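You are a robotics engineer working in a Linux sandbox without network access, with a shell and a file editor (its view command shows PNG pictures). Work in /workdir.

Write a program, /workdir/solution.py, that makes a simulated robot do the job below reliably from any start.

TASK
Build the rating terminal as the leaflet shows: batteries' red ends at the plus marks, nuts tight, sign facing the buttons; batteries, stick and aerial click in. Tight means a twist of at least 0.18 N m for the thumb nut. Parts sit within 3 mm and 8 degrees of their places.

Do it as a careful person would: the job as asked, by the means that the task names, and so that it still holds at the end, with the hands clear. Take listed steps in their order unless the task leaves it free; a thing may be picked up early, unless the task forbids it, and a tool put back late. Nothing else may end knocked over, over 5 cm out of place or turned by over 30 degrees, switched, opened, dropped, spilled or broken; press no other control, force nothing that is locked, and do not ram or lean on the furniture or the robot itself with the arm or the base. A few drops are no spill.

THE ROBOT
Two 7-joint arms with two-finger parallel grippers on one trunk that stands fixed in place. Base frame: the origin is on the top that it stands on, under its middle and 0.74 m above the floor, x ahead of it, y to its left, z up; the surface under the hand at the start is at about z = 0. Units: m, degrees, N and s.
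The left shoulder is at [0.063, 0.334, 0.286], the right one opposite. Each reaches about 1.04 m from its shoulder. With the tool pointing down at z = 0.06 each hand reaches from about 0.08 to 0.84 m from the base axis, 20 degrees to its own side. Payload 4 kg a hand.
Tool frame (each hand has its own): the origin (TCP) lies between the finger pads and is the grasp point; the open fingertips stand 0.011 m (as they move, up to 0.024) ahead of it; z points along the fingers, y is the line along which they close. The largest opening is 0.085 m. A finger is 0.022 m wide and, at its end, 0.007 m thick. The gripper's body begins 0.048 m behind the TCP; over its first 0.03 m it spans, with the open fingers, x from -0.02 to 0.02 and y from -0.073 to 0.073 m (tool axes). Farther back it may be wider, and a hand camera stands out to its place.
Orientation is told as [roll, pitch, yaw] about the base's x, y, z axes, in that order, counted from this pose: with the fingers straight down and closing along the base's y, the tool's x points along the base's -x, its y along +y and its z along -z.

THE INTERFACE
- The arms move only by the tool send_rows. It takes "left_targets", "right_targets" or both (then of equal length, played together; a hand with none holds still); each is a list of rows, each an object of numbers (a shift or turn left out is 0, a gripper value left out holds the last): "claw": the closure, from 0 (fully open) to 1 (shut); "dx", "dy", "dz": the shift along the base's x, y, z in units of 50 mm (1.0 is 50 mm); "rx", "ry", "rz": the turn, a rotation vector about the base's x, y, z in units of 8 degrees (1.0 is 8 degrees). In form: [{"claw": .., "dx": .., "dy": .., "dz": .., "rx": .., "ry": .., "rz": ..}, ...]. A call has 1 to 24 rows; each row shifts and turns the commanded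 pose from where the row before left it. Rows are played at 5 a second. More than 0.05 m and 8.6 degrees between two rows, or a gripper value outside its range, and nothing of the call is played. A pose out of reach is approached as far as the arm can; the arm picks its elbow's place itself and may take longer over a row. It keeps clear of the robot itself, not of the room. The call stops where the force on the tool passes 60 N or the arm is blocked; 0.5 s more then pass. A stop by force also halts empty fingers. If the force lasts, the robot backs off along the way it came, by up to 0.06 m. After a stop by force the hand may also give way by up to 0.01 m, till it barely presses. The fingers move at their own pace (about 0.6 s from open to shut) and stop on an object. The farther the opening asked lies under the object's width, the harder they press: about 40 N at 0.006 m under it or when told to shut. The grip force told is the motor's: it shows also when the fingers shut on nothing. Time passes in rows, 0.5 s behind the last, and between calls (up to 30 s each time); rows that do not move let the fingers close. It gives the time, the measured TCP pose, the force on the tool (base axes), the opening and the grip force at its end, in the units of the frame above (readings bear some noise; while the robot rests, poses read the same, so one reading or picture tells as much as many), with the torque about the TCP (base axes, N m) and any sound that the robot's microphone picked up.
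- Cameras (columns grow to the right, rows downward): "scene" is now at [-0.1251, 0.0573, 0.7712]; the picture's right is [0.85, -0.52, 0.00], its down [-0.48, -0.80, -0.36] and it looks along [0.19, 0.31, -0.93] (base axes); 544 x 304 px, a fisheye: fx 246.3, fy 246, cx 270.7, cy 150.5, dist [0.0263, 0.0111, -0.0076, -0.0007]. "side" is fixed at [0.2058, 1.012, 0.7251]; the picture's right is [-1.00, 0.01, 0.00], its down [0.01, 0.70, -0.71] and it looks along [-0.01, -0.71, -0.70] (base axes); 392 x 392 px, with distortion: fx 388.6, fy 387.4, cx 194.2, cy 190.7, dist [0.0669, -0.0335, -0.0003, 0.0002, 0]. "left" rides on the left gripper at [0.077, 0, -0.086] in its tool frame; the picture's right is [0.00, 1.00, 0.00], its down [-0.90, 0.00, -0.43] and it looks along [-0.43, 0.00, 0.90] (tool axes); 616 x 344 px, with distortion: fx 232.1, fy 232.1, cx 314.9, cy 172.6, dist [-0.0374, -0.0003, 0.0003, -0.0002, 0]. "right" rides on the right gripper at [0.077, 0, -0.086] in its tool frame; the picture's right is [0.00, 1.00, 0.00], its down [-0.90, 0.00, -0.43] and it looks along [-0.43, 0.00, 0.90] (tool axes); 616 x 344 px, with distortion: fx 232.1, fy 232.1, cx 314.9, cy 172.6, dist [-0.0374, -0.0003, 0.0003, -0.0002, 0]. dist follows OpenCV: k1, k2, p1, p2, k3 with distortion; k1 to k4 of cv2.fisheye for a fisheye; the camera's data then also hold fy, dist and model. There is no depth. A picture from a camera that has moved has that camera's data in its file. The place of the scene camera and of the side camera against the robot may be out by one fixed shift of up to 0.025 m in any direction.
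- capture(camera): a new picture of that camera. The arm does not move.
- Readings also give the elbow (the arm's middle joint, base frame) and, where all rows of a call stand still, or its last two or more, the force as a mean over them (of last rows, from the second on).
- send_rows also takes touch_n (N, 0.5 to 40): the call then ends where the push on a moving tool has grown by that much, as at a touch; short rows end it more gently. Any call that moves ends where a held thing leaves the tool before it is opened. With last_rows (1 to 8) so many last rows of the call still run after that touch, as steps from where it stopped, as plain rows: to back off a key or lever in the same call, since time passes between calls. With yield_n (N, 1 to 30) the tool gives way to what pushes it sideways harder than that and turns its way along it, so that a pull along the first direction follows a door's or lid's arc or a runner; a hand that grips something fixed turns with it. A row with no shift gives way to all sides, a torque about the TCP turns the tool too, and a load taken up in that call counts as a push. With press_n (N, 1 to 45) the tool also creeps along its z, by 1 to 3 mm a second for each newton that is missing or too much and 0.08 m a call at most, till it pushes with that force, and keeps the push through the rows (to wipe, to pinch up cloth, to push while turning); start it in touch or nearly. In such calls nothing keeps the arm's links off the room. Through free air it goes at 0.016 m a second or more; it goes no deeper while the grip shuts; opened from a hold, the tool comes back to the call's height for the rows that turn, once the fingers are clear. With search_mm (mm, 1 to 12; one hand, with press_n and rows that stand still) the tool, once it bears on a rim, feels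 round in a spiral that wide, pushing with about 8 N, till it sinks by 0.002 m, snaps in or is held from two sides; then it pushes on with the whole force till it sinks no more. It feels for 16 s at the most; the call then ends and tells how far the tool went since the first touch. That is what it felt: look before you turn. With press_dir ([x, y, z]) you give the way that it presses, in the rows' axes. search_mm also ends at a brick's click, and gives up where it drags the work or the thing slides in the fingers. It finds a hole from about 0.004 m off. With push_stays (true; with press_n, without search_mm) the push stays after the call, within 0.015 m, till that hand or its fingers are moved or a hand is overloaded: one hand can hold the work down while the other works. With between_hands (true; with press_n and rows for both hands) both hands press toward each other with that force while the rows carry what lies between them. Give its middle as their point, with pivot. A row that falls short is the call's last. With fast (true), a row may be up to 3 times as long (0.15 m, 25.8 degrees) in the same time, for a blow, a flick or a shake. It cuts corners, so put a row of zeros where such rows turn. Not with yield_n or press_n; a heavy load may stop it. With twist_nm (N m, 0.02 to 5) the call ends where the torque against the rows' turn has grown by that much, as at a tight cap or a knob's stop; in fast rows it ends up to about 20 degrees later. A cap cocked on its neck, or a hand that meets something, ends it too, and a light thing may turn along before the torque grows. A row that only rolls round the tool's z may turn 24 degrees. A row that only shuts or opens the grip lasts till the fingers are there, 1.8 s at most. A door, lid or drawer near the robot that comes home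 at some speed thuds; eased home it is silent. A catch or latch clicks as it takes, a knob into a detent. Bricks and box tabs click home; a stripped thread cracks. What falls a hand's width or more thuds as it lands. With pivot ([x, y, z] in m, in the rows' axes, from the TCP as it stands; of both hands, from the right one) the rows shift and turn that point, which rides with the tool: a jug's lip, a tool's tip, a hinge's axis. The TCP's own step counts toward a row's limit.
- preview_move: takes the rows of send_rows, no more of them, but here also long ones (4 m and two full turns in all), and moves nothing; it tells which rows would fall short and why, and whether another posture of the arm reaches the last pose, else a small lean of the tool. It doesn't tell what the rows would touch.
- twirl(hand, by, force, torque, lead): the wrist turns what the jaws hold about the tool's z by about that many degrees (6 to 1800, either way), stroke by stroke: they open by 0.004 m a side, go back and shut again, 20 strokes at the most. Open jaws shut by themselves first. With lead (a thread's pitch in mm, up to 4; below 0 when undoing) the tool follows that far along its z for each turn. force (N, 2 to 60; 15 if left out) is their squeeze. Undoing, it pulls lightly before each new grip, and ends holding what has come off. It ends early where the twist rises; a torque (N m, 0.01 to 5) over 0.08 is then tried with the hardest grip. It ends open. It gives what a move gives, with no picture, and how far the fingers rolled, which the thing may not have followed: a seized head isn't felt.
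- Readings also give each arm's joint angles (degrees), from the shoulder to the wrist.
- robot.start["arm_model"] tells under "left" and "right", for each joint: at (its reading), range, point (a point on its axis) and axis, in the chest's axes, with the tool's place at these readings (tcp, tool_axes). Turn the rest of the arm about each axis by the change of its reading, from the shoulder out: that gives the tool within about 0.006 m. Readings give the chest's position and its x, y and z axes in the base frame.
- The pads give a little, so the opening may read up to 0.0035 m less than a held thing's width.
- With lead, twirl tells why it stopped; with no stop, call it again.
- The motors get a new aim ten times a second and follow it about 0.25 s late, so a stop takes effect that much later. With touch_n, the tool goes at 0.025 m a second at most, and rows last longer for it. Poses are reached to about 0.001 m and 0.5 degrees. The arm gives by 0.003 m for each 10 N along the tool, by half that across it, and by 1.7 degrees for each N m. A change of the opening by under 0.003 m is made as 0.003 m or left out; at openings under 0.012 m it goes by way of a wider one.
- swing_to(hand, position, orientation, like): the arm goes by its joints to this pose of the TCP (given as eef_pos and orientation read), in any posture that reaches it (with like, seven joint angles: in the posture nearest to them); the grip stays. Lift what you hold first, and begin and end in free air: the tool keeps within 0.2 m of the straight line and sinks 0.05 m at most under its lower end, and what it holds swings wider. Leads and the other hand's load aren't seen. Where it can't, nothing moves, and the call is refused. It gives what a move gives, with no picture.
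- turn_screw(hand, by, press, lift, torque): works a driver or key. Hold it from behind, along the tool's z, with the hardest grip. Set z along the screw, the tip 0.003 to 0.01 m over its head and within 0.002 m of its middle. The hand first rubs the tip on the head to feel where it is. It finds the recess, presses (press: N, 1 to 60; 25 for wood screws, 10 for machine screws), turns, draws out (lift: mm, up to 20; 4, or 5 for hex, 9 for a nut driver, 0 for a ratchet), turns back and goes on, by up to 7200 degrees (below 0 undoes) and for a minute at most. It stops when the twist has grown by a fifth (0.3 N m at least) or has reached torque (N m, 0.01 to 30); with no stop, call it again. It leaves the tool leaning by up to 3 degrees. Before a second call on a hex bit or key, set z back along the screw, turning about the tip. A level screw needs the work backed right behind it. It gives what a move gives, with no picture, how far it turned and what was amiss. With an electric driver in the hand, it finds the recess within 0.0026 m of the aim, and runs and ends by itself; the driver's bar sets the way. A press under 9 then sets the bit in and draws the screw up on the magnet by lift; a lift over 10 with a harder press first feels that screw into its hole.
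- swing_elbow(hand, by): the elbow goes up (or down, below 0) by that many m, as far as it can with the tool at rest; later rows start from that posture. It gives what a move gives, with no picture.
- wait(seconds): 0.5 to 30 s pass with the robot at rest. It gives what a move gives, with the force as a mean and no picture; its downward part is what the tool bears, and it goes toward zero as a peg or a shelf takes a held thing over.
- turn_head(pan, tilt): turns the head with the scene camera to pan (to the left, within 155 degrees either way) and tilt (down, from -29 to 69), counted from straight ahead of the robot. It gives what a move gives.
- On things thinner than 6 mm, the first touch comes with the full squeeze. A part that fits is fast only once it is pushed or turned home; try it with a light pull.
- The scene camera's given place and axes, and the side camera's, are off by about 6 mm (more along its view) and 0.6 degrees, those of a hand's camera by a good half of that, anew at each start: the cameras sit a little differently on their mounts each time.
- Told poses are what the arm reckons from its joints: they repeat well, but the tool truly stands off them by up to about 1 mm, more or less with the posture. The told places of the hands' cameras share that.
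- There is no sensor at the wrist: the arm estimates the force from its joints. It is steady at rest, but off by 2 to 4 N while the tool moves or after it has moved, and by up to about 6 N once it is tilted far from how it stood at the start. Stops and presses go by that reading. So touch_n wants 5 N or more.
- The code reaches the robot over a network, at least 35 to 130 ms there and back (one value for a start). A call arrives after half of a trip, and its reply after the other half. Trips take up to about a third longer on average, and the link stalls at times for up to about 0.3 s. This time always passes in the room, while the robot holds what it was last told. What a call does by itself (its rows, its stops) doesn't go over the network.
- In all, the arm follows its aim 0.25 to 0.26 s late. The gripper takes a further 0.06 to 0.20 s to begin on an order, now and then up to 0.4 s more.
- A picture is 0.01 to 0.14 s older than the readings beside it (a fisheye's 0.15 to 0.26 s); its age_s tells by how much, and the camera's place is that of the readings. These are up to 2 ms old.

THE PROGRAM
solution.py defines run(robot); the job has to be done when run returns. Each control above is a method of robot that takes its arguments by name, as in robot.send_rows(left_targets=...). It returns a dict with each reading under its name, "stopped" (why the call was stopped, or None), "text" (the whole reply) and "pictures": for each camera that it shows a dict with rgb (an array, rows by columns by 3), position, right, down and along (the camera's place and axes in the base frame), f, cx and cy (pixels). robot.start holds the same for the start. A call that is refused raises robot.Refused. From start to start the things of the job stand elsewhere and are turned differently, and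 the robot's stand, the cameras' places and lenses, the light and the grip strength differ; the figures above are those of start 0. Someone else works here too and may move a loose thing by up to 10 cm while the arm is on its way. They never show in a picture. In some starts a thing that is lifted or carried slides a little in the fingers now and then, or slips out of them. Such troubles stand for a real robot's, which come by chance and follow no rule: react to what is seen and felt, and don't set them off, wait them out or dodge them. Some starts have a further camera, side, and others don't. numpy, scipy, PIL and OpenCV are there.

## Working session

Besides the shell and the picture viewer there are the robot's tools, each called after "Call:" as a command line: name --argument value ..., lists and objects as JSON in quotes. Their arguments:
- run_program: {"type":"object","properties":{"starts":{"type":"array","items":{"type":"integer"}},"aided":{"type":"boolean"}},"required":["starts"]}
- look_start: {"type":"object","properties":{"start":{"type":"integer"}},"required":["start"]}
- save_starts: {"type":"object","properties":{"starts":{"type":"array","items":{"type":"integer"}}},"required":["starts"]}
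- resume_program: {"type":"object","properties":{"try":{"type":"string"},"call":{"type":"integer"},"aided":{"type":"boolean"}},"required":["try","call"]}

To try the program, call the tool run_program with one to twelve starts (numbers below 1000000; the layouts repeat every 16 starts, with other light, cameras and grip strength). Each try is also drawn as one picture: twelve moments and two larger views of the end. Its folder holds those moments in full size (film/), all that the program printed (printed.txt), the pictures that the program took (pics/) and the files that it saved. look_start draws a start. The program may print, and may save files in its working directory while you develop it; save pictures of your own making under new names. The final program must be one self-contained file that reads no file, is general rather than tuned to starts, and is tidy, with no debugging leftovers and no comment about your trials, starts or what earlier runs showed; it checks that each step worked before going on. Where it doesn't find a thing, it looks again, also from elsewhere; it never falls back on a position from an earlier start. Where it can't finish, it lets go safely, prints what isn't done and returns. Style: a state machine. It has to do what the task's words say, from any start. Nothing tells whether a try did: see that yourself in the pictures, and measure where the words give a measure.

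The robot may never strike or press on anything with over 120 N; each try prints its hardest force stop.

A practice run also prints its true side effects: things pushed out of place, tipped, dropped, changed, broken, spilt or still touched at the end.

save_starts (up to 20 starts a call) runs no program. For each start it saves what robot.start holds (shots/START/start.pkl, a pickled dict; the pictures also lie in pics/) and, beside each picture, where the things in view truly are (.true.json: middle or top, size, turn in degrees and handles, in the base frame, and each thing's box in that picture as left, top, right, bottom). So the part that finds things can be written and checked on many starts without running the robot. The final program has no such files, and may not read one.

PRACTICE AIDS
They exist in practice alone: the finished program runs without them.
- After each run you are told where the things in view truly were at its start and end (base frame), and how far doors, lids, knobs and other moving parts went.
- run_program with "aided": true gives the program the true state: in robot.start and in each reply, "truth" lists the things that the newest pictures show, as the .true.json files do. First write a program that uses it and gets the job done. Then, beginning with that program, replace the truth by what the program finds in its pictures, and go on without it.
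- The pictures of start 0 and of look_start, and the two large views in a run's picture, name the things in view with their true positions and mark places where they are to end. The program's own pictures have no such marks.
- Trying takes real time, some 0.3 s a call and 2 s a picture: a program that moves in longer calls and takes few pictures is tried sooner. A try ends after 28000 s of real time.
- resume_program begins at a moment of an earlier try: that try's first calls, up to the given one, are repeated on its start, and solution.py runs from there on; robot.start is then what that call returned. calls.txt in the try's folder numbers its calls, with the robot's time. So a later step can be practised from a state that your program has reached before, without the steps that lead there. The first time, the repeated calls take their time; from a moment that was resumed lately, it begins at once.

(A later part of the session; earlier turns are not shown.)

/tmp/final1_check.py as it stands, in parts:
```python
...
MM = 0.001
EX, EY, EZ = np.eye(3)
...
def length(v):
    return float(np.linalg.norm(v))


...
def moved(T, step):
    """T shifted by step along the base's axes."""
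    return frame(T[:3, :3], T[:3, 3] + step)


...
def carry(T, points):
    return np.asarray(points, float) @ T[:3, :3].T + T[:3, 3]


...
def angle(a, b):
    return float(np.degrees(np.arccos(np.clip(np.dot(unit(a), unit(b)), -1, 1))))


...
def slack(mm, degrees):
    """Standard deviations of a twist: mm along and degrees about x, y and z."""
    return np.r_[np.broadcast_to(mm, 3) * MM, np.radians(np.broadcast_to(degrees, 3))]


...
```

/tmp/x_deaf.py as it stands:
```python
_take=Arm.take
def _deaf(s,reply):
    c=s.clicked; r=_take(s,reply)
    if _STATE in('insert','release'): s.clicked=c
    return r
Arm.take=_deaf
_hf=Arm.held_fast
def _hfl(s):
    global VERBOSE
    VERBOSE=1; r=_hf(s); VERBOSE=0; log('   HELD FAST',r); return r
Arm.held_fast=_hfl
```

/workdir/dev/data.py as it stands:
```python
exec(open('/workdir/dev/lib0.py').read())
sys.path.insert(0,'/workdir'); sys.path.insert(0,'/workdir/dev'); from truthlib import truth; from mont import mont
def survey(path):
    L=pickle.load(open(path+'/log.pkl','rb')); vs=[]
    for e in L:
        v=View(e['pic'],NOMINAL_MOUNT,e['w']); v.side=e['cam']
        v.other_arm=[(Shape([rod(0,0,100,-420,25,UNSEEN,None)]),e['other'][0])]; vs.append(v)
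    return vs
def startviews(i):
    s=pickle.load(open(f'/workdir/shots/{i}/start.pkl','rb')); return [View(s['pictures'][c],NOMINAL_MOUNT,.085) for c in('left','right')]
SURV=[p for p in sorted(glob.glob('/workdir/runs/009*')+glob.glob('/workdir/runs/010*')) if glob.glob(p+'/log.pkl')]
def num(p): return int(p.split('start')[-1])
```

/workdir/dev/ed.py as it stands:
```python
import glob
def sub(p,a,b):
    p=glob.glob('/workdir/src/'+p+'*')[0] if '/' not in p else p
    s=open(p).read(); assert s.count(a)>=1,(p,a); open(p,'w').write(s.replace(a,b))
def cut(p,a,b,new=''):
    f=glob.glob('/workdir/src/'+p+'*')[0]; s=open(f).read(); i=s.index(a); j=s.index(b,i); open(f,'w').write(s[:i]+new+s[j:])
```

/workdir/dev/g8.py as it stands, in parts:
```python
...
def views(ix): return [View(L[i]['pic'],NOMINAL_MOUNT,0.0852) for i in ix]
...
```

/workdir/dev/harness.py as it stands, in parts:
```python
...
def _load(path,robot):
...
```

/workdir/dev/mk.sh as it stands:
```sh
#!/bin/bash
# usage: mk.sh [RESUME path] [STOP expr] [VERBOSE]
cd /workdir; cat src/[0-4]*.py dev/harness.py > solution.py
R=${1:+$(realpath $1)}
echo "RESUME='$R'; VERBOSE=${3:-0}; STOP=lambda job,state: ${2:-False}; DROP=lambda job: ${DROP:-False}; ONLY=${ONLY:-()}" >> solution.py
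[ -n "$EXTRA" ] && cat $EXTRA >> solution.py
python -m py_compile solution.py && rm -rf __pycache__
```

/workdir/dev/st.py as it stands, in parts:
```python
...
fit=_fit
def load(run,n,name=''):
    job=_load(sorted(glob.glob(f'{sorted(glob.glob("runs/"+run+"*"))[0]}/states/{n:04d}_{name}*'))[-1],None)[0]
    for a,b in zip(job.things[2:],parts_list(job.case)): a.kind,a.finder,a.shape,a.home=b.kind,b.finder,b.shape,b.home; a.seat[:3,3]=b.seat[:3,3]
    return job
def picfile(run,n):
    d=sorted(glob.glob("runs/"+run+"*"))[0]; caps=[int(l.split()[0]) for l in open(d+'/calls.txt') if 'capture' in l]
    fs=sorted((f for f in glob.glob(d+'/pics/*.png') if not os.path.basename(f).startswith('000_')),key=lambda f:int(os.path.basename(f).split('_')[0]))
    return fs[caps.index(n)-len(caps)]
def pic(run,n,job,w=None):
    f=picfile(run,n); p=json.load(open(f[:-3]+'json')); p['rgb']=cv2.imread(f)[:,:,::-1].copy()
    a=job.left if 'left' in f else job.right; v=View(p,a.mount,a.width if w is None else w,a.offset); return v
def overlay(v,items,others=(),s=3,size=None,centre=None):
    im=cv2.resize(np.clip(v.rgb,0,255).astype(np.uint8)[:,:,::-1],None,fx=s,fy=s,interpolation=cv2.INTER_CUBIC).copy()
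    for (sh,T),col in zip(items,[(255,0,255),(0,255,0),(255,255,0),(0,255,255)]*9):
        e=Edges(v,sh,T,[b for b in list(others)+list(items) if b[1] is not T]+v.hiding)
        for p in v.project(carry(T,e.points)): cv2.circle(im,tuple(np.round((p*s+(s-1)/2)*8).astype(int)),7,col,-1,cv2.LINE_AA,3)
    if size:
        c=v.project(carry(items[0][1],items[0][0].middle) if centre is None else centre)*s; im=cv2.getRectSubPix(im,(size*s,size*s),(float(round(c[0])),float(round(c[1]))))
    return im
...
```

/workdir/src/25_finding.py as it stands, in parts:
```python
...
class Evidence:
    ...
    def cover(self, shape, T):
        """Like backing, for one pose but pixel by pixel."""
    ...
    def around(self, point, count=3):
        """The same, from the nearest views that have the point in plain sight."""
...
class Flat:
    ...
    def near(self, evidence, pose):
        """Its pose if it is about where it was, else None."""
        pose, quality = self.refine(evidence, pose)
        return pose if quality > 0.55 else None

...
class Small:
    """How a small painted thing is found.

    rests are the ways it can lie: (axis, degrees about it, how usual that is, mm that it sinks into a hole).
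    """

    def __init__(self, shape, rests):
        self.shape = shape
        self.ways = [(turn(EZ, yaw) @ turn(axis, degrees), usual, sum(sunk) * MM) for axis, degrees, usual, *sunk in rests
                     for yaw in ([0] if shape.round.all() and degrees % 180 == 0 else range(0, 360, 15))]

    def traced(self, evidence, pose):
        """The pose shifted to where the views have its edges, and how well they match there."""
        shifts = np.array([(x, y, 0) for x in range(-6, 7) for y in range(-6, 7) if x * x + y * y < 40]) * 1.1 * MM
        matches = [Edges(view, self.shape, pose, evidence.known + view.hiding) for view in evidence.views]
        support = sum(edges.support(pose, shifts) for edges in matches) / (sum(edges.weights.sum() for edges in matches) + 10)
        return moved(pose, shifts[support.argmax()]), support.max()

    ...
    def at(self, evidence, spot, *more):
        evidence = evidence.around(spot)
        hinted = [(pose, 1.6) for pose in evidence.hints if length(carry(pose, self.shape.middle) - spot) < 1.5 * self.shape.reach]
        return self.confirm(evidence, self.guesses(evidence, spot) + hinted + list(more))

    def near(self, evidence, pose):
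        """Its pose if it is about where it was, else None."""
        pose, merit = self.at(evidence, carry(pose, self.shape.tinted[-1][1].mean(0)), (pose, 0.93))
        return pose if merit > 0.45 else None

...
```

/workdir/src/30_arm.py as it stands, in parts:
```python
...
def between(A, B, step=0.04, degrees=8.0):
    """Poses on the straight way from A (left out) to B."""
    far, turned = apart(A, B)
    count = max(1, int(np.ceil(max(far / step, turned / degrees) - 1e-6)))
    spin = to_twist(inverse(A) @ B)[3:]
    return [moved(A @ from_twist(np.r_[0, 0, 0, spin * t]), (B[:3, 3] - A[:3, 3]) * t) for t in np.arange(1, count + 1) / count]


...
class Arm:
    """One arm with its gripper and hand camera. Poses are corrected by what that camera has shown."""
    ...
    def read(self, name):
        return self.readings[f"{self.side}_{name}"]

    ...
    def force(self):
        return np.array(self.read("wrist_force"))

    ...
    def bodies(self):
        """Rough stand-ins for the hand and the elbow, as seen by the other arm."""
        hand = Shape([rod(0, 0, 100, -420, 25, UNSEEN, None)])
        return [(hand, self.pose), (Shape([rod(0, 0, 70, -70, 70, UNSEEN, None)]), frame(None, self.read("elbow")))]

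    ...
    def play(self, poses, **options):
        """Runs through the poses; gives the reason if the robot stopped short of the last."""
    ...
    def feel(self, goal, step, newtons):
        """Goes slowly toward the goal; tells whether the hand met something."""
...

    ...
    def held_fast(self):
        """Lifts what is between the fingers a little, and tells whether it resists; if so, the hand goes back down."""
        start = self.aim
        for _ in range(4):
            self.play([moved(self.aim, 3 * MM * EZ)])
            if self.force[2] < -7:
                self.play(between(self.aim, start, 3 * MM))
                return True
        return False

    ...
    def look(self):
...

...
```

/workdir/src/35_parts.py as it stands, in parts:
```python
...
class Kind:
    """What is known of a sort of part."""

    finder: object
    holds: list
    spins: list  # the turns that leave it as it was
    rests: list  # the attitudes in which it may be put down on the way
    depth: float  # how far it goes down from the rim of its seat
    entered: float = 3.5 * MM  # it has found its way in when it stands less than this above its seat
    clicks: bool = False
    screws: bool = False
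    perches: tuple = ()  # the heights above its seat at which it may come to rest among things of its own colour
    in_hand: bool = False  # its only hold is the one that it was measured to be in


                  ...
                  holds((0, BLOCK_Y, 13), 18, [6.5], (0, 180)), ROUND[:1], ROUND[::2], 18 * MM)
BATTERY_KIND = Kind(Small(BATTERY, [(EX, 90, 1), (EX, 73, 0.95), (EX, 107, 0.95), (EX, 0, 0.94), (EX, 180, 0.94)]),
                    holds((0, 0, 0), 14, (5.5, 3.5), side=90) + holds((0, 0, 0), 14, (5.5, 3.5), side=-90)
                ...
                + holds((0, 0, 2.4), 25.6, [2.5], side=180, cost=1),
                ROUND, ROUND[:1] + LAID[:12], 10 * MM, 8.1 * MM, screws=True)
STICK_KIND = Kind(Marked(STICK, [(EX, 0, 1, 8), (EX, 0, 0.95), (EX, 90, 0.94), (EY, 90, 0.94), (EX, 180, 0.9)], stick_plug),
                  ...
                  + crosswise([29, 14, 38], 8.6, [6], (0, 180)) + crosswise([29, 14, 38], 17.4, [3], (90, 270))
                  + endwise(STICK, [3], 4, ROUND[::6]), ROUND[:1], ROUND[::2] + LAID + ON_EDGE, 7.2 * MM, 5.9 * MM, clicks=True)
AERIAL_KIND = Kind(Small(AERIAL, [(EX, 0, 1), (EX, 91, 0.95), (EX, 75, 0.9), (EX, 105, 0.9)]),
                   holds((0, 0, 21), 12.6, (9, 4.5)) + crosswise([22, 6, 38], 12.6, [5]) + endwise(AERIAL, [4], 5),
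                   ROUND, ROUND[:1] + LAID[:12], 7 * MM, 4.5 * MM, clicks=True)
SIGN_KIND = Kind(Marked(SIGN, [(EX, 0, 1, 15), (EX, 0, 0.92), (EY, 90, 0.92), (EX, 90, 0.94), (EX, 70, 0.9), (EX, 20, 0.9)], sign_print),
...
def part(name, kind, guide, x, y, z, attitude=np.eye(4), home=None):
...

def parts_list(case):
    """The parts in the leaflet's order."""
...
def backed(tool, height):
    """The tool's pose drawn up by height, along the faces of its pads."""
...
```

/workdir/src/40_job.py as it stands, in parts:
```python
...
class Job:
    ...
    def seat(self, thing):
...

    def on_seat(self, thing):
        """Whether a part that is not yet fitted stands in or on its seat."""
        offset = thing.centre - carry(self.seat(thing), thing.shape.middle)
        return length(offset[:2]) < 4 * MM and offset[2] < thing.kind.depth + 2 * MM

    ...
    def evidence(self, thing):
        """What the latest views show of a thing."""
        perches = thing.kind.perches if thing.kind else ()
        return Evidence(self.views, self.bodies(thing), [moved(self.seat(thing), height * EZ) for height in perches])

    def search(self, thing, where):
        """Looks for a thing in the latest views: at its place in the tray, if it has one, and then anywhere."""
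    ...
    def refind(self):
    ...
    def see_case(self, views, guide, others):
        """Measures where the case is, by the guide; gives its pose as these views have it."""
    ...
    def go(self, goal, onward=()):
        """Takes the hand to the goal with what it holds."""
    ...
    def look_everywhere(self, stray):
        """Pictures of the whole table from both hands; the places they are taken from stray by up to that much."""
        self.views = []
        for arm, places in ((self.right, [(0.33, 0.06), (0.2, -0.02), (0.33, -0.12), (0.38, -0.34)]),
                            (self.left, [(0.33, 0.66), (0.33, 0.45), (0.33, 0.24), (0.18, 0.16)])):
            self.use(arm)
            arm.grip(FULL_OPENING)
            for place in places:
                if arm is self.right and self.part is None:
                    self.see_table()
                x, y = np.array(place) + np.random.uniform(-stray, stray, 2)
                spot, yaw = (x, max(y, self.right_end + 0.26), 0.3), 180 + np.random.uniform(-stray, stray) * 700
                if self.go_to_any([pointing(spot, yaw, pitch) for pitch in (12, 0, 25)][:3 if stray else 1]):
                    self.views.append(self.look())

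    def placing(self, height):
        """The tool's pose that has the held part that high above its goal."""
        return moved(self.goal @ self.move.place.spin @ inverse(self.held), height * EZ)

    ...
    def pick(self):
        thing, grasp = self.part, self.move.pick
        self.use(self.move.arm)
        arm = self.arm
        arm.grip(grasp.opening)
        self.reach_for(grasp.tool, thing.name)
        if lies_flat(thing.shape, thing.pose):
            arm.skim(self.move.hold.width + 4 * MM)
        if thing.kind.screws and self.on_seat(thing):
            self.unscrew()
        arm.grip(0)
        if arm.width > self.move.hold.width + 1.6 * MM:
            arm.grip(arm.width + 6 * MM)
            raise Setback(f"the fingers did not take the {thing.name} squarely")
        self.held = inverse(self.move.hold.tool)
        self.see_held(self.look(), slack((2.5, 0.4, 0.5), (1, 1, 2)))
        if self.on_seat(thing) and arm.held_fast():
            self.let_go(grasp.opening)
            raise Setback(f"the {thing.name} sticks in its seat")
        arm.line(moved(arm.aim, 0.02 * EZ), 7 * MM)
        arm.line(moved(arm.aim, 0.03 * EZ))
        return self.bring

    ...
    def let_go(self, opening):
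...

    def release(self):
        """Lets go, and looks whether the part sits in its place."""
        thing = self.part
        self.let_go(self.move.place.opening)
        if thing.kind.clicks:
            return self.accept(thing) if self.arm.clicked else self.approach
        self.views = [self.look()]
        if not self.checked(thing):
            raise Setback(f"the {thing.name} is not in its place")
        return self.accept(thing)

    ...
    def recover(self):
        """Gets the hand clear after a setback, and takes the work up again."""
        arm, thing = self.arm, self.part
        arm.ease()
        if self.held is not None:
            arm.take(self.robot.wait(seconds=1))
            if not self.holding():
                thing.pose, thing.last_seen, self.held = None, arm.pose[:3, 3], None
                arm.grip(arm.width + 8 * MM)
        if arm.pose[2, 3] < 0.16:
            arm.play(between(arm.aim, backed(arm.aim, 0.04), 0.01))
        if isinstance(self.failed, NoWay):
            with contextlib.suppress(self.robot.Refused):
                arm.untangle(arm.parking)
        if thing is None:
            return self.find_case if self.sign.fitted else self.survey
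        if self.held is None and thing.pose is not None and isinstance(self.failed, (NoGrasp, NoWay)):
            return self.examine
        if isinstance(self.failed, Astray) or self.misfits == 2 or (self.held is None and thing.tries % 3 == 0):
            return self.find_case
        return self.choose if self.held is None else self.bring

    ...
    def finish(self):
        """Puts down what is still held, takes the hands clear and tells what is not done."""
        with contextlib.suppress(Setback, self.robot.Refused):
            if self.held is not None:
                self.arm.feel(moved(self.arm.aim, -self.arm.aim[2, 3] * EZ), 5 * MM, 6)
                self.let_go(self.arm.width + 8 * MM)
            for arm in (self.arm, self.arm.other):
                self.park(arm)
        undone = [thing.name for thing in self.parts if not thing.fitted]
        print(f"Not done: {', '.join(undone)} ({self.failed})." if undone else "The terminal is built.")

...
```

```bash
cd /workdir && cat > /tmp/e.py <<'EOF'
exec(open('dev/ed.py').read())
sub('35','''7.2 * MM, 5.9 * MM, clicks=True)''','''7.2 * MM, 5.9 * MM,
                  clicks=True, perches=(0, 4 * MM))''')
sub('35','''7 * MM, 4.5 * MM, clicks=True)''','''7 * MM, 4.5 * MM, clicks=True, perches=(0, 4 * MM))''')
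sub('35','''8.1 * MM, screws=True)''','''8.1 * MM, screws=True, perches=(0, 3 * MM, 6 * MM))''')
sub('35','''at which it may come to rest among things of its own colour''','''at which it may come to rest and is hard to make out''')
sub('40','''        if self.on_seat(thing) and arm.held_fast():''','''        if length(thing.centre - carry(self.seat(thing), thing.shape.middle)) < 0.03 and arm.held_fast():''')
EOF
python /tmp/e.py; cat > /tmp/a.py <<'EOF'
exec(open('/workdir/dev/st.py').read())
refit=_refit
ims=[]
for run,n in (('051',212),('051',239),('051',258),('052',654)):
    job=load(run,n); t=job.part; seat=job.seat(t); p0=t.pose
    ev=job.evidence(t)
    p=t.finder.near(ev,t.pose)
    e2=ev.around(t.centre)
    def J(T):
        T2,q=fit(e2.views,t.shape,T,e2.known,slack((4,4,.8),(1.5,1.5,8)),(4,3,3,2,2,1.5)); s,px=e2.cover(t.shape,T2)
        return (T2-seat)[:3,3]*1e3,round(q,2),round(s,2),round(px),round(px*(.5+q)),e2.cover(t.shape,T)
    print(t.name,len(job.views),(p0-seat)[:3,3]*1e3,(p-seat)[:3,3]*1e3,round(angle(p[:3,2],seat[:3,2])),'\n  ',J(seat),'\n  ',J(p))
    ims.append(np.hstack(([overlay(v,[(t.shape,p0),(t.shape,seat)],job.bodies(t),s=3,size=120) for v in job.views]*2)[:3]))
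cv2.imwrite('/tmp/t.png',np.vstack(ims[:2]+ims[3:]))
EOF
python /tmp/a.py
```

```text
battery 3 [10.3  -2.07 -2.04] [ 9.11 -1.25 -2.19] 28 
   (array([-0.06,  1.57, -0.01]), np.float64(0.56), np.float64(0.28), 851, 898, (np.float64(0.24298036643414248), np.float32(728.21216))) 
   (array([ 9.04, -1.25, -2.16]), np.float64(0.37), np.float64(0.64), 1900, 1644, (np.float64(0.6427480048157806), np.float32(1910.2471)))
battery 3 [11.09 -2.35 -1.8 ] [10.87 -3.23 -1.95] 31 
   (array([-0.38,  0.75, -0.73]), np.float64(0.56), np.float64(0.27), 788, 833, (np.float64(0.2522851355601165), np.float32(744.24115))) 
   (array([10.81, -3.32, -1.93]), np.float64(0.35), np.float64(0.58), 1763, 1504, (np.float64(0.5826384251610878), np.float32(1768.8903)))
battery 3 [-1.09 -0.01 -0.74] [-1.09 -0.01 -0.74] 1 
   (array([-1.17, -0.02, -0.55]), np.float64(0.7), np.float64(0.36), 1613, 1931, (np.float64(0.4122921553813665), np.float32(1857.7885))) 
   (array([-0.86,  0.01, -1.09]), np.float64(0.7), np.float64(0.36), 1609, 1937, (np.float64(0.3568630413392659), np.float32(1606.5974)))
aerial 2 [-3.42 -2.65 -3.51] [-3.42 -2.65 -3.48] 0 
   (array([-0.84,  1.05,  0.47]), np.float64(0.47), np.float64(0.19), 422, 409, (np.float64(0.10555654777509788), np.float32(235.91888))) 
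   (array([-3.42, -2.61, -3.31]), np.float64(0.94), np.float64(0.37), 782, 1127, (np.float64(0.3732353283110119), np.float32(783.7942)))
```

View /tmp/t.png

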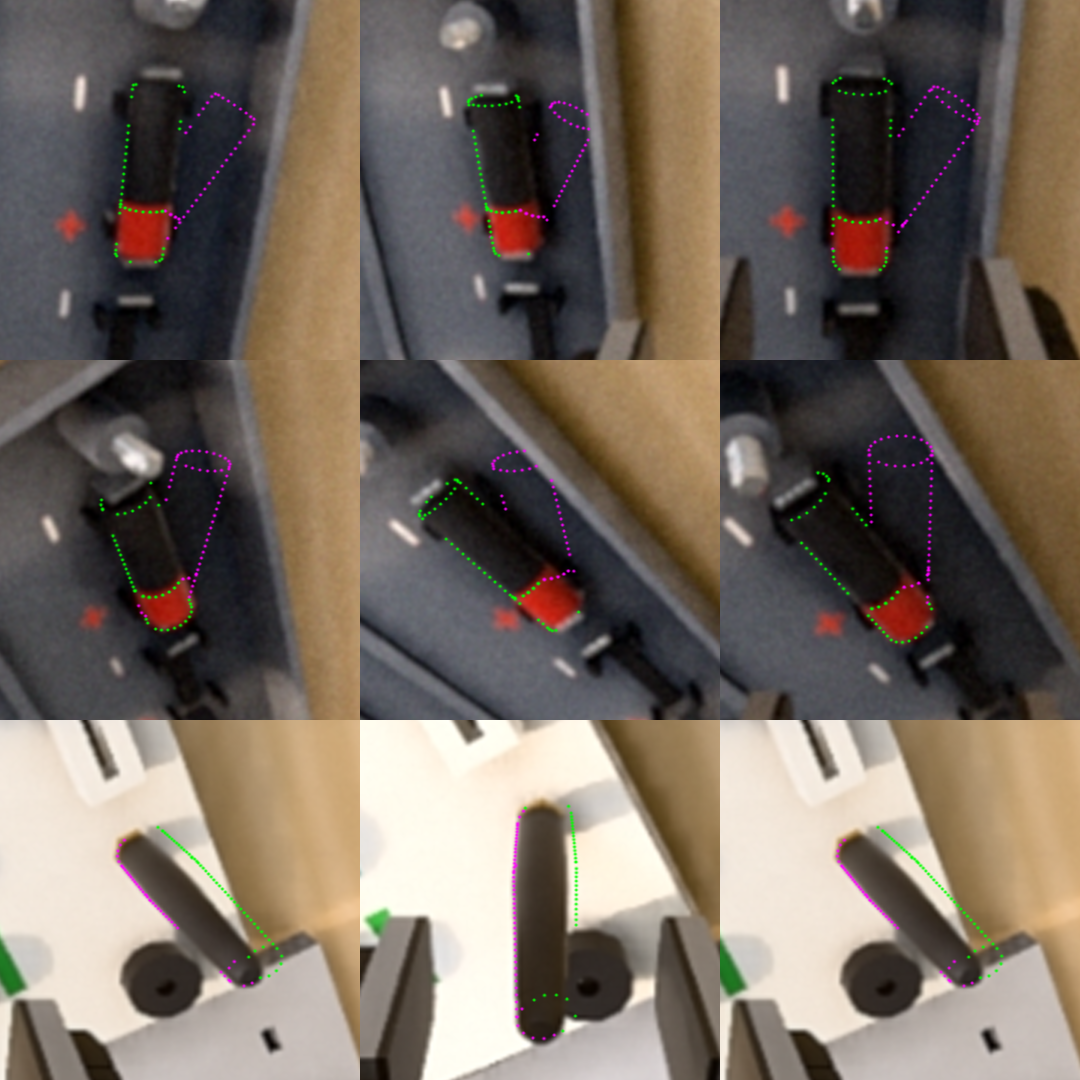

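```bash
cd /workdir && cat > /tmp/e.py <<'EOF'
exec(open('dev/ed.py').read())
sub('25','''mm that it sinks into a hole).
    """

    def __init__(self, shape, rests):
        self.shape = shape
''','''mm that it sinks into a hole).
    A pose that is hinted at counts as more than usual, by the factor trust.
    """

    def __init__(self, shape, rests, trust=1.15):
        self.shape, self.trust = shape, trust
''')
sub('25','''        hinted = [(pose, 1.6) for pose in evidence.hints if length(carry(pose, self.shape.middle) - spot) < 1.5 * self.shape.reach]''',
'''        hinted = [(pose, self.trust) for pose in evidence.hints if length(carry(pose, self.shape.middle) - spot) < 1.5 * self.shape.reach]''')
sub('35','''(EX, 0, 0.94), (EX, 180, 0.94)]),''','''(EX, 0, 0.94), (EX, 180, 0.94)], 2.2),''')
sub('40','''        perches = thing.kind.perches if thing.kind else ()
''','''        perches = thing.kind.perches if thing.kind and thing.tries % 4 < 3 else ()  # now and then without, in case they mislead
''')
sub('40','''    def on_seat(self, thing):
''','''    def near_seat(self, thing):
        return length(thing.centre - carry(self.seat(thing), thing.shape.middle)) < 0.03

    def on_seat(self, thing):
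''')
sub('40','''        if length(thing.centre - carry(self.seat(thing), thing.shape.middle)) < 0.03 and arm.held_fast():''','''        if self.near_seat(thing) and arm.held_fast():''')
sub('40','''            self.views.append(self.look())
            self.refind()
''','''            self.views.append(self.look())
            if self.near_seat(thing) and thing is not self.plate:
                self.see_case(self.views, thing.guide, self.bodies(thing.guide))
            self.refind()
''')
EOF
python /tmp/e.py; cat > /tmp/a2.py <<'EOF'
exec(open('/workdir/dev/st.py').read())
refit=_refit
for run,n in (('051',212),('051',239),('051',258),('052',654),('052',585)):
    job=load(run,n); t=job.part; t.tries=0
    job.see_case(job.views,t.guide,job.bodies(t.guide)); seat=job.seat(t)
    p=t.finder.near(job.evidence(t),t.pose)
    print(t.name,(p-seat)[:3,3]*1e3,round(angle(p[:3,2],seat[:3,2])))
RUN='048_start126'
job=_load('/tmp/j126.pkl',None)[0]
for a,b in zip(job.things[2:],parts_list(job.case)): a.kind,a.finder,a.shape,a.home=b.kind,b.finder,b.shape,b.home
def P(n,w):
    v=pic(RUN,n,job,w); v.side='left' if 'left' in picfile(RUN,n) else 'right'; v.in_the_way=[]; return v
g=job.parts[8]; g.pose=job.seat(g)
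for ns in [(397,),(400,403),(408,411),(414,417),(420,423),(470,473),(476,479)]:
    job.views=[P(n,.04) for n in ns]
    seat=job.see_case(job.views,g.guide,job.bodies(g.guide))@g.seat
    p=job.search(g,job.table); print('   search',None if p is None else (p-seat)[:3,3]*1e3,(g.finder.near(job.evidence(g),seat)-seat)[:3,3]*1e3)
EOF
python /tmp/a2.py
```

```text
battery [-0.12  0.63 -1.03] 1
battery [-0.11  0.08 -0.99] 1
battery [-0.73  0.09 -0.54] 1
aerial [-0.04 -0.62 -0.66] 0
memory stick [ 0.03  0.   -4.32] 1
   search [-0.03 -1.38 -0.13] [-0.03 -1.38 -0.13]
   search [0.17 0.05 0.3 ] [0.17 0.05 0.3 ]
   search [-0.08  0.29 -0.  ] [-0.08  0.29 -0.  ]
   search [0.04 0.89 0.14] [0.04 0.89 0.14]
   search [0.07 0.15 0.33] [0.07 0.15 0.33]
   search [-0.72  0.5   0.01] [-0.72  0.5   0.01]
   search [-0.33  0.21  0.08] [-0.33  0.21  0.08]
```

```bash
cd /workdir && cat > /tmp/e.py <<'EOF'
exec(open('dev/ed.py').read())
sub('30','''        start = self.aim
        for _ in range(4):
            self.play([moved(self.aim, 3 * MM * EZ)])''','''        start = self.aim
        for _ in range(5):
            self.play([moved(self.aim, 3 * MM * EZ)])''')
sub('40','''    def release(self):
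''','''    def put_down(self):
        """Lowers what the hand holds straight down until something bears it, and lets go."""
        for _ in range(6):
            self.arm.feel(moved(self.arm.aim, -self.arm.aim[2, 3] * EZ), 3 * MM, 6)
            if self.arm.force[2] > -3:
                break
        self.let_go(self.arm.width + 8 * MM)

    def release(self):
''')
sub('40','''                self.arm.feel(moved(self.arm.aim, -self.arm.aim[2, 3] * EZ), 5 * MM, 6)
                self.let_go(self.arm.width + 8 * MM)
''','''                self.put_down()
''')
sub('40','''            arm.play(between(arm.aim, backed(arm.aim, 0.04), 0.01))
''','''            arm.play(between(arm.aim, backed(arm.aim, 0.04), 0.01))
        if self.held is not None and arm.force[2] < -9:  # the terminal hangs on the part
            self.put_down()
            return self.find_case
''')
EOF
python /tmp/e.py; cat /tmp/x_deaf.py > /tmp/x_deaf2.py; cat >> /tmp/x_deaf2.py <<'EOF'
def _hf2(s): return _hfl(s) if _JOB[0].part.name!='aerial' else False
Arm.held_fast=_hf2
EOF
EXTRA=/tmp/x_deaf2.py dev/mk.sh runs/047_start116/states/0561_insert.pkl; echo ok
```

```text
ok
```

Call:
resume_program --try "047_start116" --call 561

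```text
start 116: the program ran to its end; ended at 1188 s after 182 calls; force stops 0; side effects: none; picture: runs/053_start116/film.png
truly, at the start (base frame, m): terminal case middle [0.305, 0.256, 0.022], turned -91.0 degrees; switch board middle [0.361, 0.526, 0.02], turned -87.0 degrees; face plate middle [0.206, 0.604, 0.022], turned 115.0 degrees; one-star button middle [0.042, 0.072, 0.015], turned -179.0 degrees; two-star button middle [0.105, 0.058, 0.015], turned -18.0 degrees; three-star button middle [0.131, -0.147, 0.015], turned 149.0 degrees; four-star button middle [0.215, 0.025, 0.02], turned -90.0 degrees; five-star button middle [0.215, -0.025, 0.02], turned -90.0 degrees; counter sign middle [0.38, -0.025, 0.05], turned -90.0 degrees; battery middle [0.129, 0.229, 0.007], turned 129.0 degrees; battery middle [0.321, -0.211, 0.007], turned 94.0 degrees; battery middle [0.275, 0.052, 0.019], turned 173.0 degrees; thumb nut middle [0.334, 0.05, 0.019], turned 5.0 degrees; thumb nut middle [0.333, -0.108, 0.019], turned 16.0 degrees; memory stick middle [0.37, 0.065, 0.025], turned -90.0 degrees; aerial middle [0.37, -0.115, 0.052], turned -90.0 degrees
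truly, at the end (base frame, m): terminal case middle [0.309, 0.256, 0.022], turned -95.0 degrees; face plate middle [0.309, 0.256, 0.04], turned -95.0 degrees; one-star button middle [0.283, 0.343, 0.032], turned -95.0 degrees; two-star button middle [0.279, 0.301, 0.032], turned -23.0 degrees; three-star button middle [0.276, 0.259, 0.032], turned 172.0 degrees; four-star button middle [0.272, 0.217, 0.032], turned -96.0 degrees; five-star button middle [0.268, 0.176, 0.032], turned -80.0 degrees; counter sign middle [0.353, 0.252, 0.073], turned -95.0 degrees; thumb nut middle [0.335, 0.141, 0.041], turned -16.0 degrees; memory stick middle [0.361, 0.319, 0.06], turned -96.0 degrees; aerial middle [0.349, 0.185, 0.078], turned -65.0 degrees; plate rest middle [0.276, 0.521, 0.007], turned -87.0 degrees; five-star tile middle [0.373, 0.941, 0.041], turned 90.0 degrees; four-star tile middle [0.237, 0.972, 0.041], turned -90.0 degrees; five-star tile middle [0.305, 0.972, 0.041], turned -90.0 degrees; parts holder middle [0.295, -0.025, 0.015], turned -90.0 degrees
The terminal is built.
fitted 15 time 1188.4
```

```bash
cd /workdir && grep -v "fit#\|swing" runs/053_start116/log.txt | cut -c1-130 | sed -n '8,70p'
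```

```text
   #573 963.6 l 1 {} z 82.5 F [0.7, -3.0, -2.2] [350.  321.4] M [0.17, -0.26, 0.16] w 0.0088 44.1 [-18.0, 23.6, -21.0, 132.7, 13.0
   #574 964.4 l 1 {} z 82.7 F [0.9, -1.6, -8.2] [349.1 322.2] M [0.1, -0.11, 0.18] w 0.0088 43.5 [-18.3, 23.5, -21.2, 132.8, 12.9,
   #575 965.3 l 2 {} z 82.7 F [-3.2, -2.4, 5.7] [349.3 322.2] M [0.04, 0.06, 0.17] w 0.0088 44.0 [-18.4, 23.6, -21.3, 132.6, 12.9,
   HELD FAST True
[575 t=965.3] release   short -1.4
[578 t=968.7] approach memory stick  
[585 t=976.7] push_home   
   #591 989.6 l 1 {} z 146.5 F [-0.6, -0.8, -1.4] w 0.0 35.1
   #592 994.9 l 22 {'touch_n': 6} z 104.7 F [-0.4, -0.5, -1.2] w 0.0 33.8 stopped in row 22 (left hand): TOUCH
   #593 996.4 l 5 {'press_n': 25} z 104.5 F [-5.0, -1.5, 25.4] w 0.0 34.2
   #594 998.0 l 5 {'press_n': 36} z 104.6 F [-6.8, -1.4, 36.2] w 0.0 33.8
   #595 999.6 l 5 {'press_n': 45} z 104.6 F [-7.4, 0.1, 43.8] w 0.0 34.5
[601 t=1004.8] approach aerial  
[610 t=1016.9] pick  [ 369.75 -113.67   51.31] tip0 
     move right seat cost 0.0 tilt 0,0 open 25,25 [ 0.6  57.81 -1.44  0.  ]
   #616 1023.2 r 1 {} z 49.6 F [-0.5, 1.6, 0.2] w 0.0127 43.6
   #625 1031.7 r 4 {'touch_n': 9} z 91.0 F [0.6, -0.4, 0.5] w 0.0127 43.7
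   #628 1033.7 r 2 {'touch_n': 9} z 85.1 F [0.4, 0.9, 1.7] w 0.0127 44.1
[630 t=1034.7] insert   short 9.9
   #631 1037.3 r 10 {'touch_n': 6} z 77.0 F [0.8, -0.2, 2.5] w 0.0127 44.1 stopped in row 10 (right hand): TOUCH
   #632 1038.9 r 5 {'press_n': 25} z 76.6 F [-3.0, -6.7, 24.8] w 0.0127 43.3
   #633 1040.5 r 5 {'press_n': 36} z 71.4 F [-4.9, -9.8, 33.4] w 0.0127 43.9 heard: snap
   #634 1042.0 r 5 {'press_n': 45} z 70.7 F [-7.0, -14.5, 45.2] w 0.0127 43.8
  !! SETBACK the aerial did not go in
[642 t=1048.3] recover   
   #643 1049.9 r wait {'seconds': 1} z 70.1 F [2.1, 2.1, 4.0] w 0.0127 43.2
   #645 1053.6 r 24 {'touch_n': 6} z 94.9 F [-0.4, 0.1, -11.5] w 0.0133 44.1 stopped in row 7 (right hand): TOUCH
   #646 1055.3 r 24 {'touch_n': 6} z 85.1 F [1.1, 1.2, -13.9] w 0.0133 44.1 stopped in row 6 (right hand): TOUCH
   #647 1056.5 r 24 {'touch_n': 6} z 82.1 F [-0.7, -1.1, -12.6] w 0.0133 43.4 stopped in row 3 (right hand): TOUCH
   #648 1057.9 r 24 {'touch_n': 6} z 78.8 F [0.5, -1.4, -12.3] w 0.0127 44.0 stopped in row 4 (right hand): TOUCH
   #649 1059.5 r 24 {'touch_n': 6} z 72.1 F [1.0, -0.5, -9.6] w 0.0127 43.6 stopped in row 5 (right hand): TOUCH
   #650 1060.6 r 24 {'touch_n': 6} z 71.7 F [1.7, -1.1, -10.1] w 0.0127 44.3 stopped in row 3 (right hand): TOUCH
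[653 t=1064.1] find_case   
[659 t=1068.7] approach aerial  
[672 t=1083.4] push_home   
   #677 1092.6 l 1 {} z 181.6 F [-0.1, -1.1, -0.6] w 0.0 34.6
   #678 1097.5 l 22 {'touch_n': 6} z 141.6 F [-0.1, -0.4, 1.2] w 0.0 34.8 stopped in row 22 (left hand): TOUCH
   #679 1099.1 l 5 {'press_n': 25} z 141.4 F [-5.0, 1.8, 25.2] w 0.0 33.5
   #680 1100.7 l 5 {'press_n': 36} z 141.5 F [-6.7, 1.8, 36.8] w 0.0 33.2
   #681 1102.3 l 5 {'press_n': 45} z 141.4 F [-7.5, 3.7, 46.3] w 0.0 33.8
[686 t=1106.5] approach sign  
[698 t=1122.8] pick  [378.04 -23.55  50.06] tip0 
     move right seat cost 0.0 tilt 0,0 open 16,16 [ 0.67 72.34 21.74  0.  ]
   #704 1130.0 r 1 {} z 89.1 F [1.1, 1.9, 1.7] w 0.0039 39.3
   #713 1138.1 r 4 {'touch_n': 9} z 134.8 F [-0.4, 1.2, -0.2] w 0.0039 39.4
   #716 1140.0 r 2 {'touch_n': 9} z 129.7 F [-0.2, 0.9, -0.8] w 0.0039 39.6
[716 t=1140.0] insert   short 17.4
   #717 1141.8 r 14 {'touch_n': 6} z 126.5 F [0.1, 1.0, -0.1] w 0.0039 39.9 stopped in row 6 (right hand): TOUCH
   #718 1143.0 r 3 {'press_n': 7} z 126.3 F [-0.7, 0.1, 6.7] w 0.0039 39.6
   #719 1146.2 r 3 {'press_n': 10, 'search_mm': 3.5} z 113.3 F [-0.7, -0.2, 1.6] w 0.0039 39.5 the right tool went since the first
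[719 t=1146.2] release   short 1.0
     cpu 8
[731 t=1162.8] inspect   
     cpu 4
[739 t=1178.0] finish   
```

```bash
cd /workdir && cat > /tmp/e.py <<'EOF'
exec(open('dev/ed.py').read())
sub('40','''        for _ in range(6):
            self.arm.feel(moved(self.arm.aim, -self.arm.aim[2, 3] * EZ), 3 * MM, 6)''','''        for _ in range(15):
            self.arm.feel(moved(self.arm.aim, -self.arm.aim[2, 3] * EZ), 3 * MM, 6)''')
EOF
python /tmp/e.py; diff -r /tmp/src_bak14 src | grep '^[<>]' | cut -c1-170; awk 'length>140{print FILENAME": "FNR}' src/*.py; ls runs | tail -4; cp -r src /tmp/src_bak16
```

```text
> import re
<             for view, expected in zip(self.views, self.expected):
>             for index, (view, expected) in enumerate(zip(self.views, self.expected)):
>                 if tone == "green":  # on the green board, the green button shows by its white stars
>                     usual *= 1 - cv2.dilate(np.clip(3 * self.map("white")[index], 0, 1), np.ones((11, 11), np.uint8))
>     A pose that is hinted at counts as more than usual, by the factor trust.
<     def __init__(self, shape, rests):
<         self.shape = shape
>     def __init__(self, shape, rests, trust=1.15):
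>         self.shape, self.trust = shape, trust
<         hinted = [(pose, 1.6) for pose in evidence.hints if length(pose[:3, 3] - spot) < 1.5 * self.shape.reach]
>         hinted = [(pose, self.trust) for pose in evidence.hints if length(carry(pose, self.shape.middle) - spot) < 1.5 * self.shape.reach]
<         self.clicked |= any(line.startswith("heard") and ("snap" in line or "click" in line) for line in reply["text"].splitlines())
>         heard = " ".join(line for line in reply["text"].splitlines() if line.startswith("heard"))
>         for sound in re.findall("snap|click|pop", heard):  # a part pops as it comes out again
>             self.clicked = sound != "pop"
> 
>     def held_fast(self):
>         """Lifts what is between the fingers a little, and tells whether it resists; if so, the hand goes back down."""
>         start = self.aim
>         for _ in range(5):
>             self.play([moved(self.aim, 3 * MM * EZ)])
>             if self.force[2] < -7:
>                 self.play(between(self.aim, start, 3 * MM))
>                 return True
>         return False
<     perches: tuple = ()  # the heights above its seat at which it may come to rest among things of its own colour
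>     perches: tuple = ()  # the heights above its seat at which it may come to rest and is hard to make out
<     return Kind(finder, grips, ROUND, ROUND[:1] + all_ways(turn(EX, 101)), 7 * MM)
>     return Kind(finder, grips, ROUND, ROUND[:1] + all_ways(turn(EX, 101)), 7 * MM, perches=(0,))
< BATTERY_KIND = Kind(Small(BATTERY, [(EX, 90, 1), (EX, 73, 0.95), (EX, 107, 0.95), (EX, 0, 0.94), (EX, 180, 0.94)]),
> BATTERY_KIND = Kind(Small(BATTERY, [(EX, 90, 1), (EX, 73, 0.95), (EX, 107, 0.95), (EX, 0, 0.94), (EX, 180, 0.94)], 2.2),
<                 ROUND, ROUND[:1] + LAID[:12], 10 * MM, 8.1 * MM, screws=True)
>                 ROUND, ROUND[:1] + LAID[:12], 10 * MM, 8.1 * MM, screws=True, perches=(0, 3 * MM, 6 * MM))
<                   + endwise(STICK, [3], 4, ROUND[::6]), ROUND[:1], ROUND[::2] + LAID + ON_EDGE, 7.2 * MM, 5.9 * MM, clicks=True)
>                   + endwise(STICK, [3], 4, ROUND[::6]), ROUND[:1], ROUND[::2] + LAID + ON_EDGE, 7.2 * MM, 5.9 * MM,
>                   clicks=True, perches=(0, 4 * MM))
<                    ROUND, ROUND[:1] + LAID[:12], 7 * MM, 4.5 * MM, clicks=True)
>                    ROUND, ROUND[:1] + LAID[:12], 7 * MM, 4.5 * MM, clicks=True, perches=(0, 4 * MM))
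> SIGN_LEANS = (0, -1.8, 1.8, -3.6, 3.6)  # how it may stand in its slot
>     def near_seat(self, thing):
>         return length(thing.centre - carry(self.seat(thing), thing.shape.middle)) < 0.03
> 
<         perches = thing.kind.perches if thing.kind else ()
>         perches = thing.kind.perches if thing.kind and thing.tries % 4 < 3 else ()  # now and then without, in case they mislead
<         pose, quality = refit(self.views, thing.shape, seat, others, SETTLED)
>         starts = [seat @ turn(EX, lean) for lean in (SIGN_LEANS if thing is self.sign else [0])]
>         pose, quality = max((refit(self.views, thing.shape, start, others, SETTLED) for start in starts), key=lambda found: found[1])
<             quality += 0.1 + 0.25 * max(Evidence([view], others).cover(thing.shape, pose)[0] for view in self.views)
>             painted = max(Evidence([view], others).cover(thing.shape, pose)[0] for view in self.views)
>             quality = quality + 0.1 + 0.25 * painted if painted > 0 else 0
>             if self.near_seat(thing) and thing is not self.plate:
>                 self.see_case(self.views, thing.guide, self.bodies(thing.guide))
>         if self.near_seat(thing) and arm.held_fast():
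>             self.let_go(grasp.opening)
>             raise Setback(f"the {thing.name} sticks in its seat")
<             raise Setback(f"the {thing.name} did not go in")
>             if not arm.held_fast():
>                 raise Setback(f"the {thing.name} did not go in")
>     def put_down(self):
>         """Lowers what the hand holds straight down until something bears it, and lets go."""
>         for _ in range(15):
>             self.arm.feel(moved(self.arm.aim, -self.arm.aim[2, 3] * EZ), 3 * MM, 6)
>             if self.arm.force[2] > -3:
>                 break
>         self.let_go(self.arm.width + 8 * MM)
> 
>         if self.held is not None and arm.force[2] < -9:  # the terminal hangs on the part
>             self.put_down()
>             return self.find_case
<                 self.arm.feel(moved(self.arm.aim, -self.arm.aim[2, 3] * EZ), 5 * MM, 6)
<                 self.let_go(self.arm.width + 8 * MM)
>                 self.put_down()
050_start117
051_start116
052_start116
053_start116
```

```bash
cd /workdir && cat > /tmp/e.py <<'EOF'
exec(open('dev/ed.py').read())
sub('40','''        perches = thing.kind.perches if thing.kind and thing.tries % 4 < 3 else ()  # now and then without, in case they mislead''',
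'''        perches = thing.kind.perches if thing is self.part and thing.tries % 4 < 3 else ()  # now and then without: they may mislead''')
EOF
python /tmp/e.py; cp src/40_job.py /tmp/src_bak16/; dev/mk.sh; tail -1 solution.py; cat dev/lg.sh
```

```text
RESUME=''; VERBOSE=0; STOP=lambda job,state: False; DROP=lambda job: False; ONLY=()
#!/bin/bash
# compact log of a run: lg.sh 019 [start]
cat /workdir/runs/$1_start${2:-*}/log.txt | sed 's/the \(left\|right\) tool went since the first touch//; s/stopped in row [0-9]* (\(left\|right\) hand)//; s/, or is held from two sides.*//; s/  */ /g; s/hardest press of base, trunk or arm so far:/HP/; s/stops so far:/st/; s/swing_to hand.*like/swing/; s/; the commanded pose is now the measured one//' | tr -d "{}'" | cut -c1-${W:-200}
```

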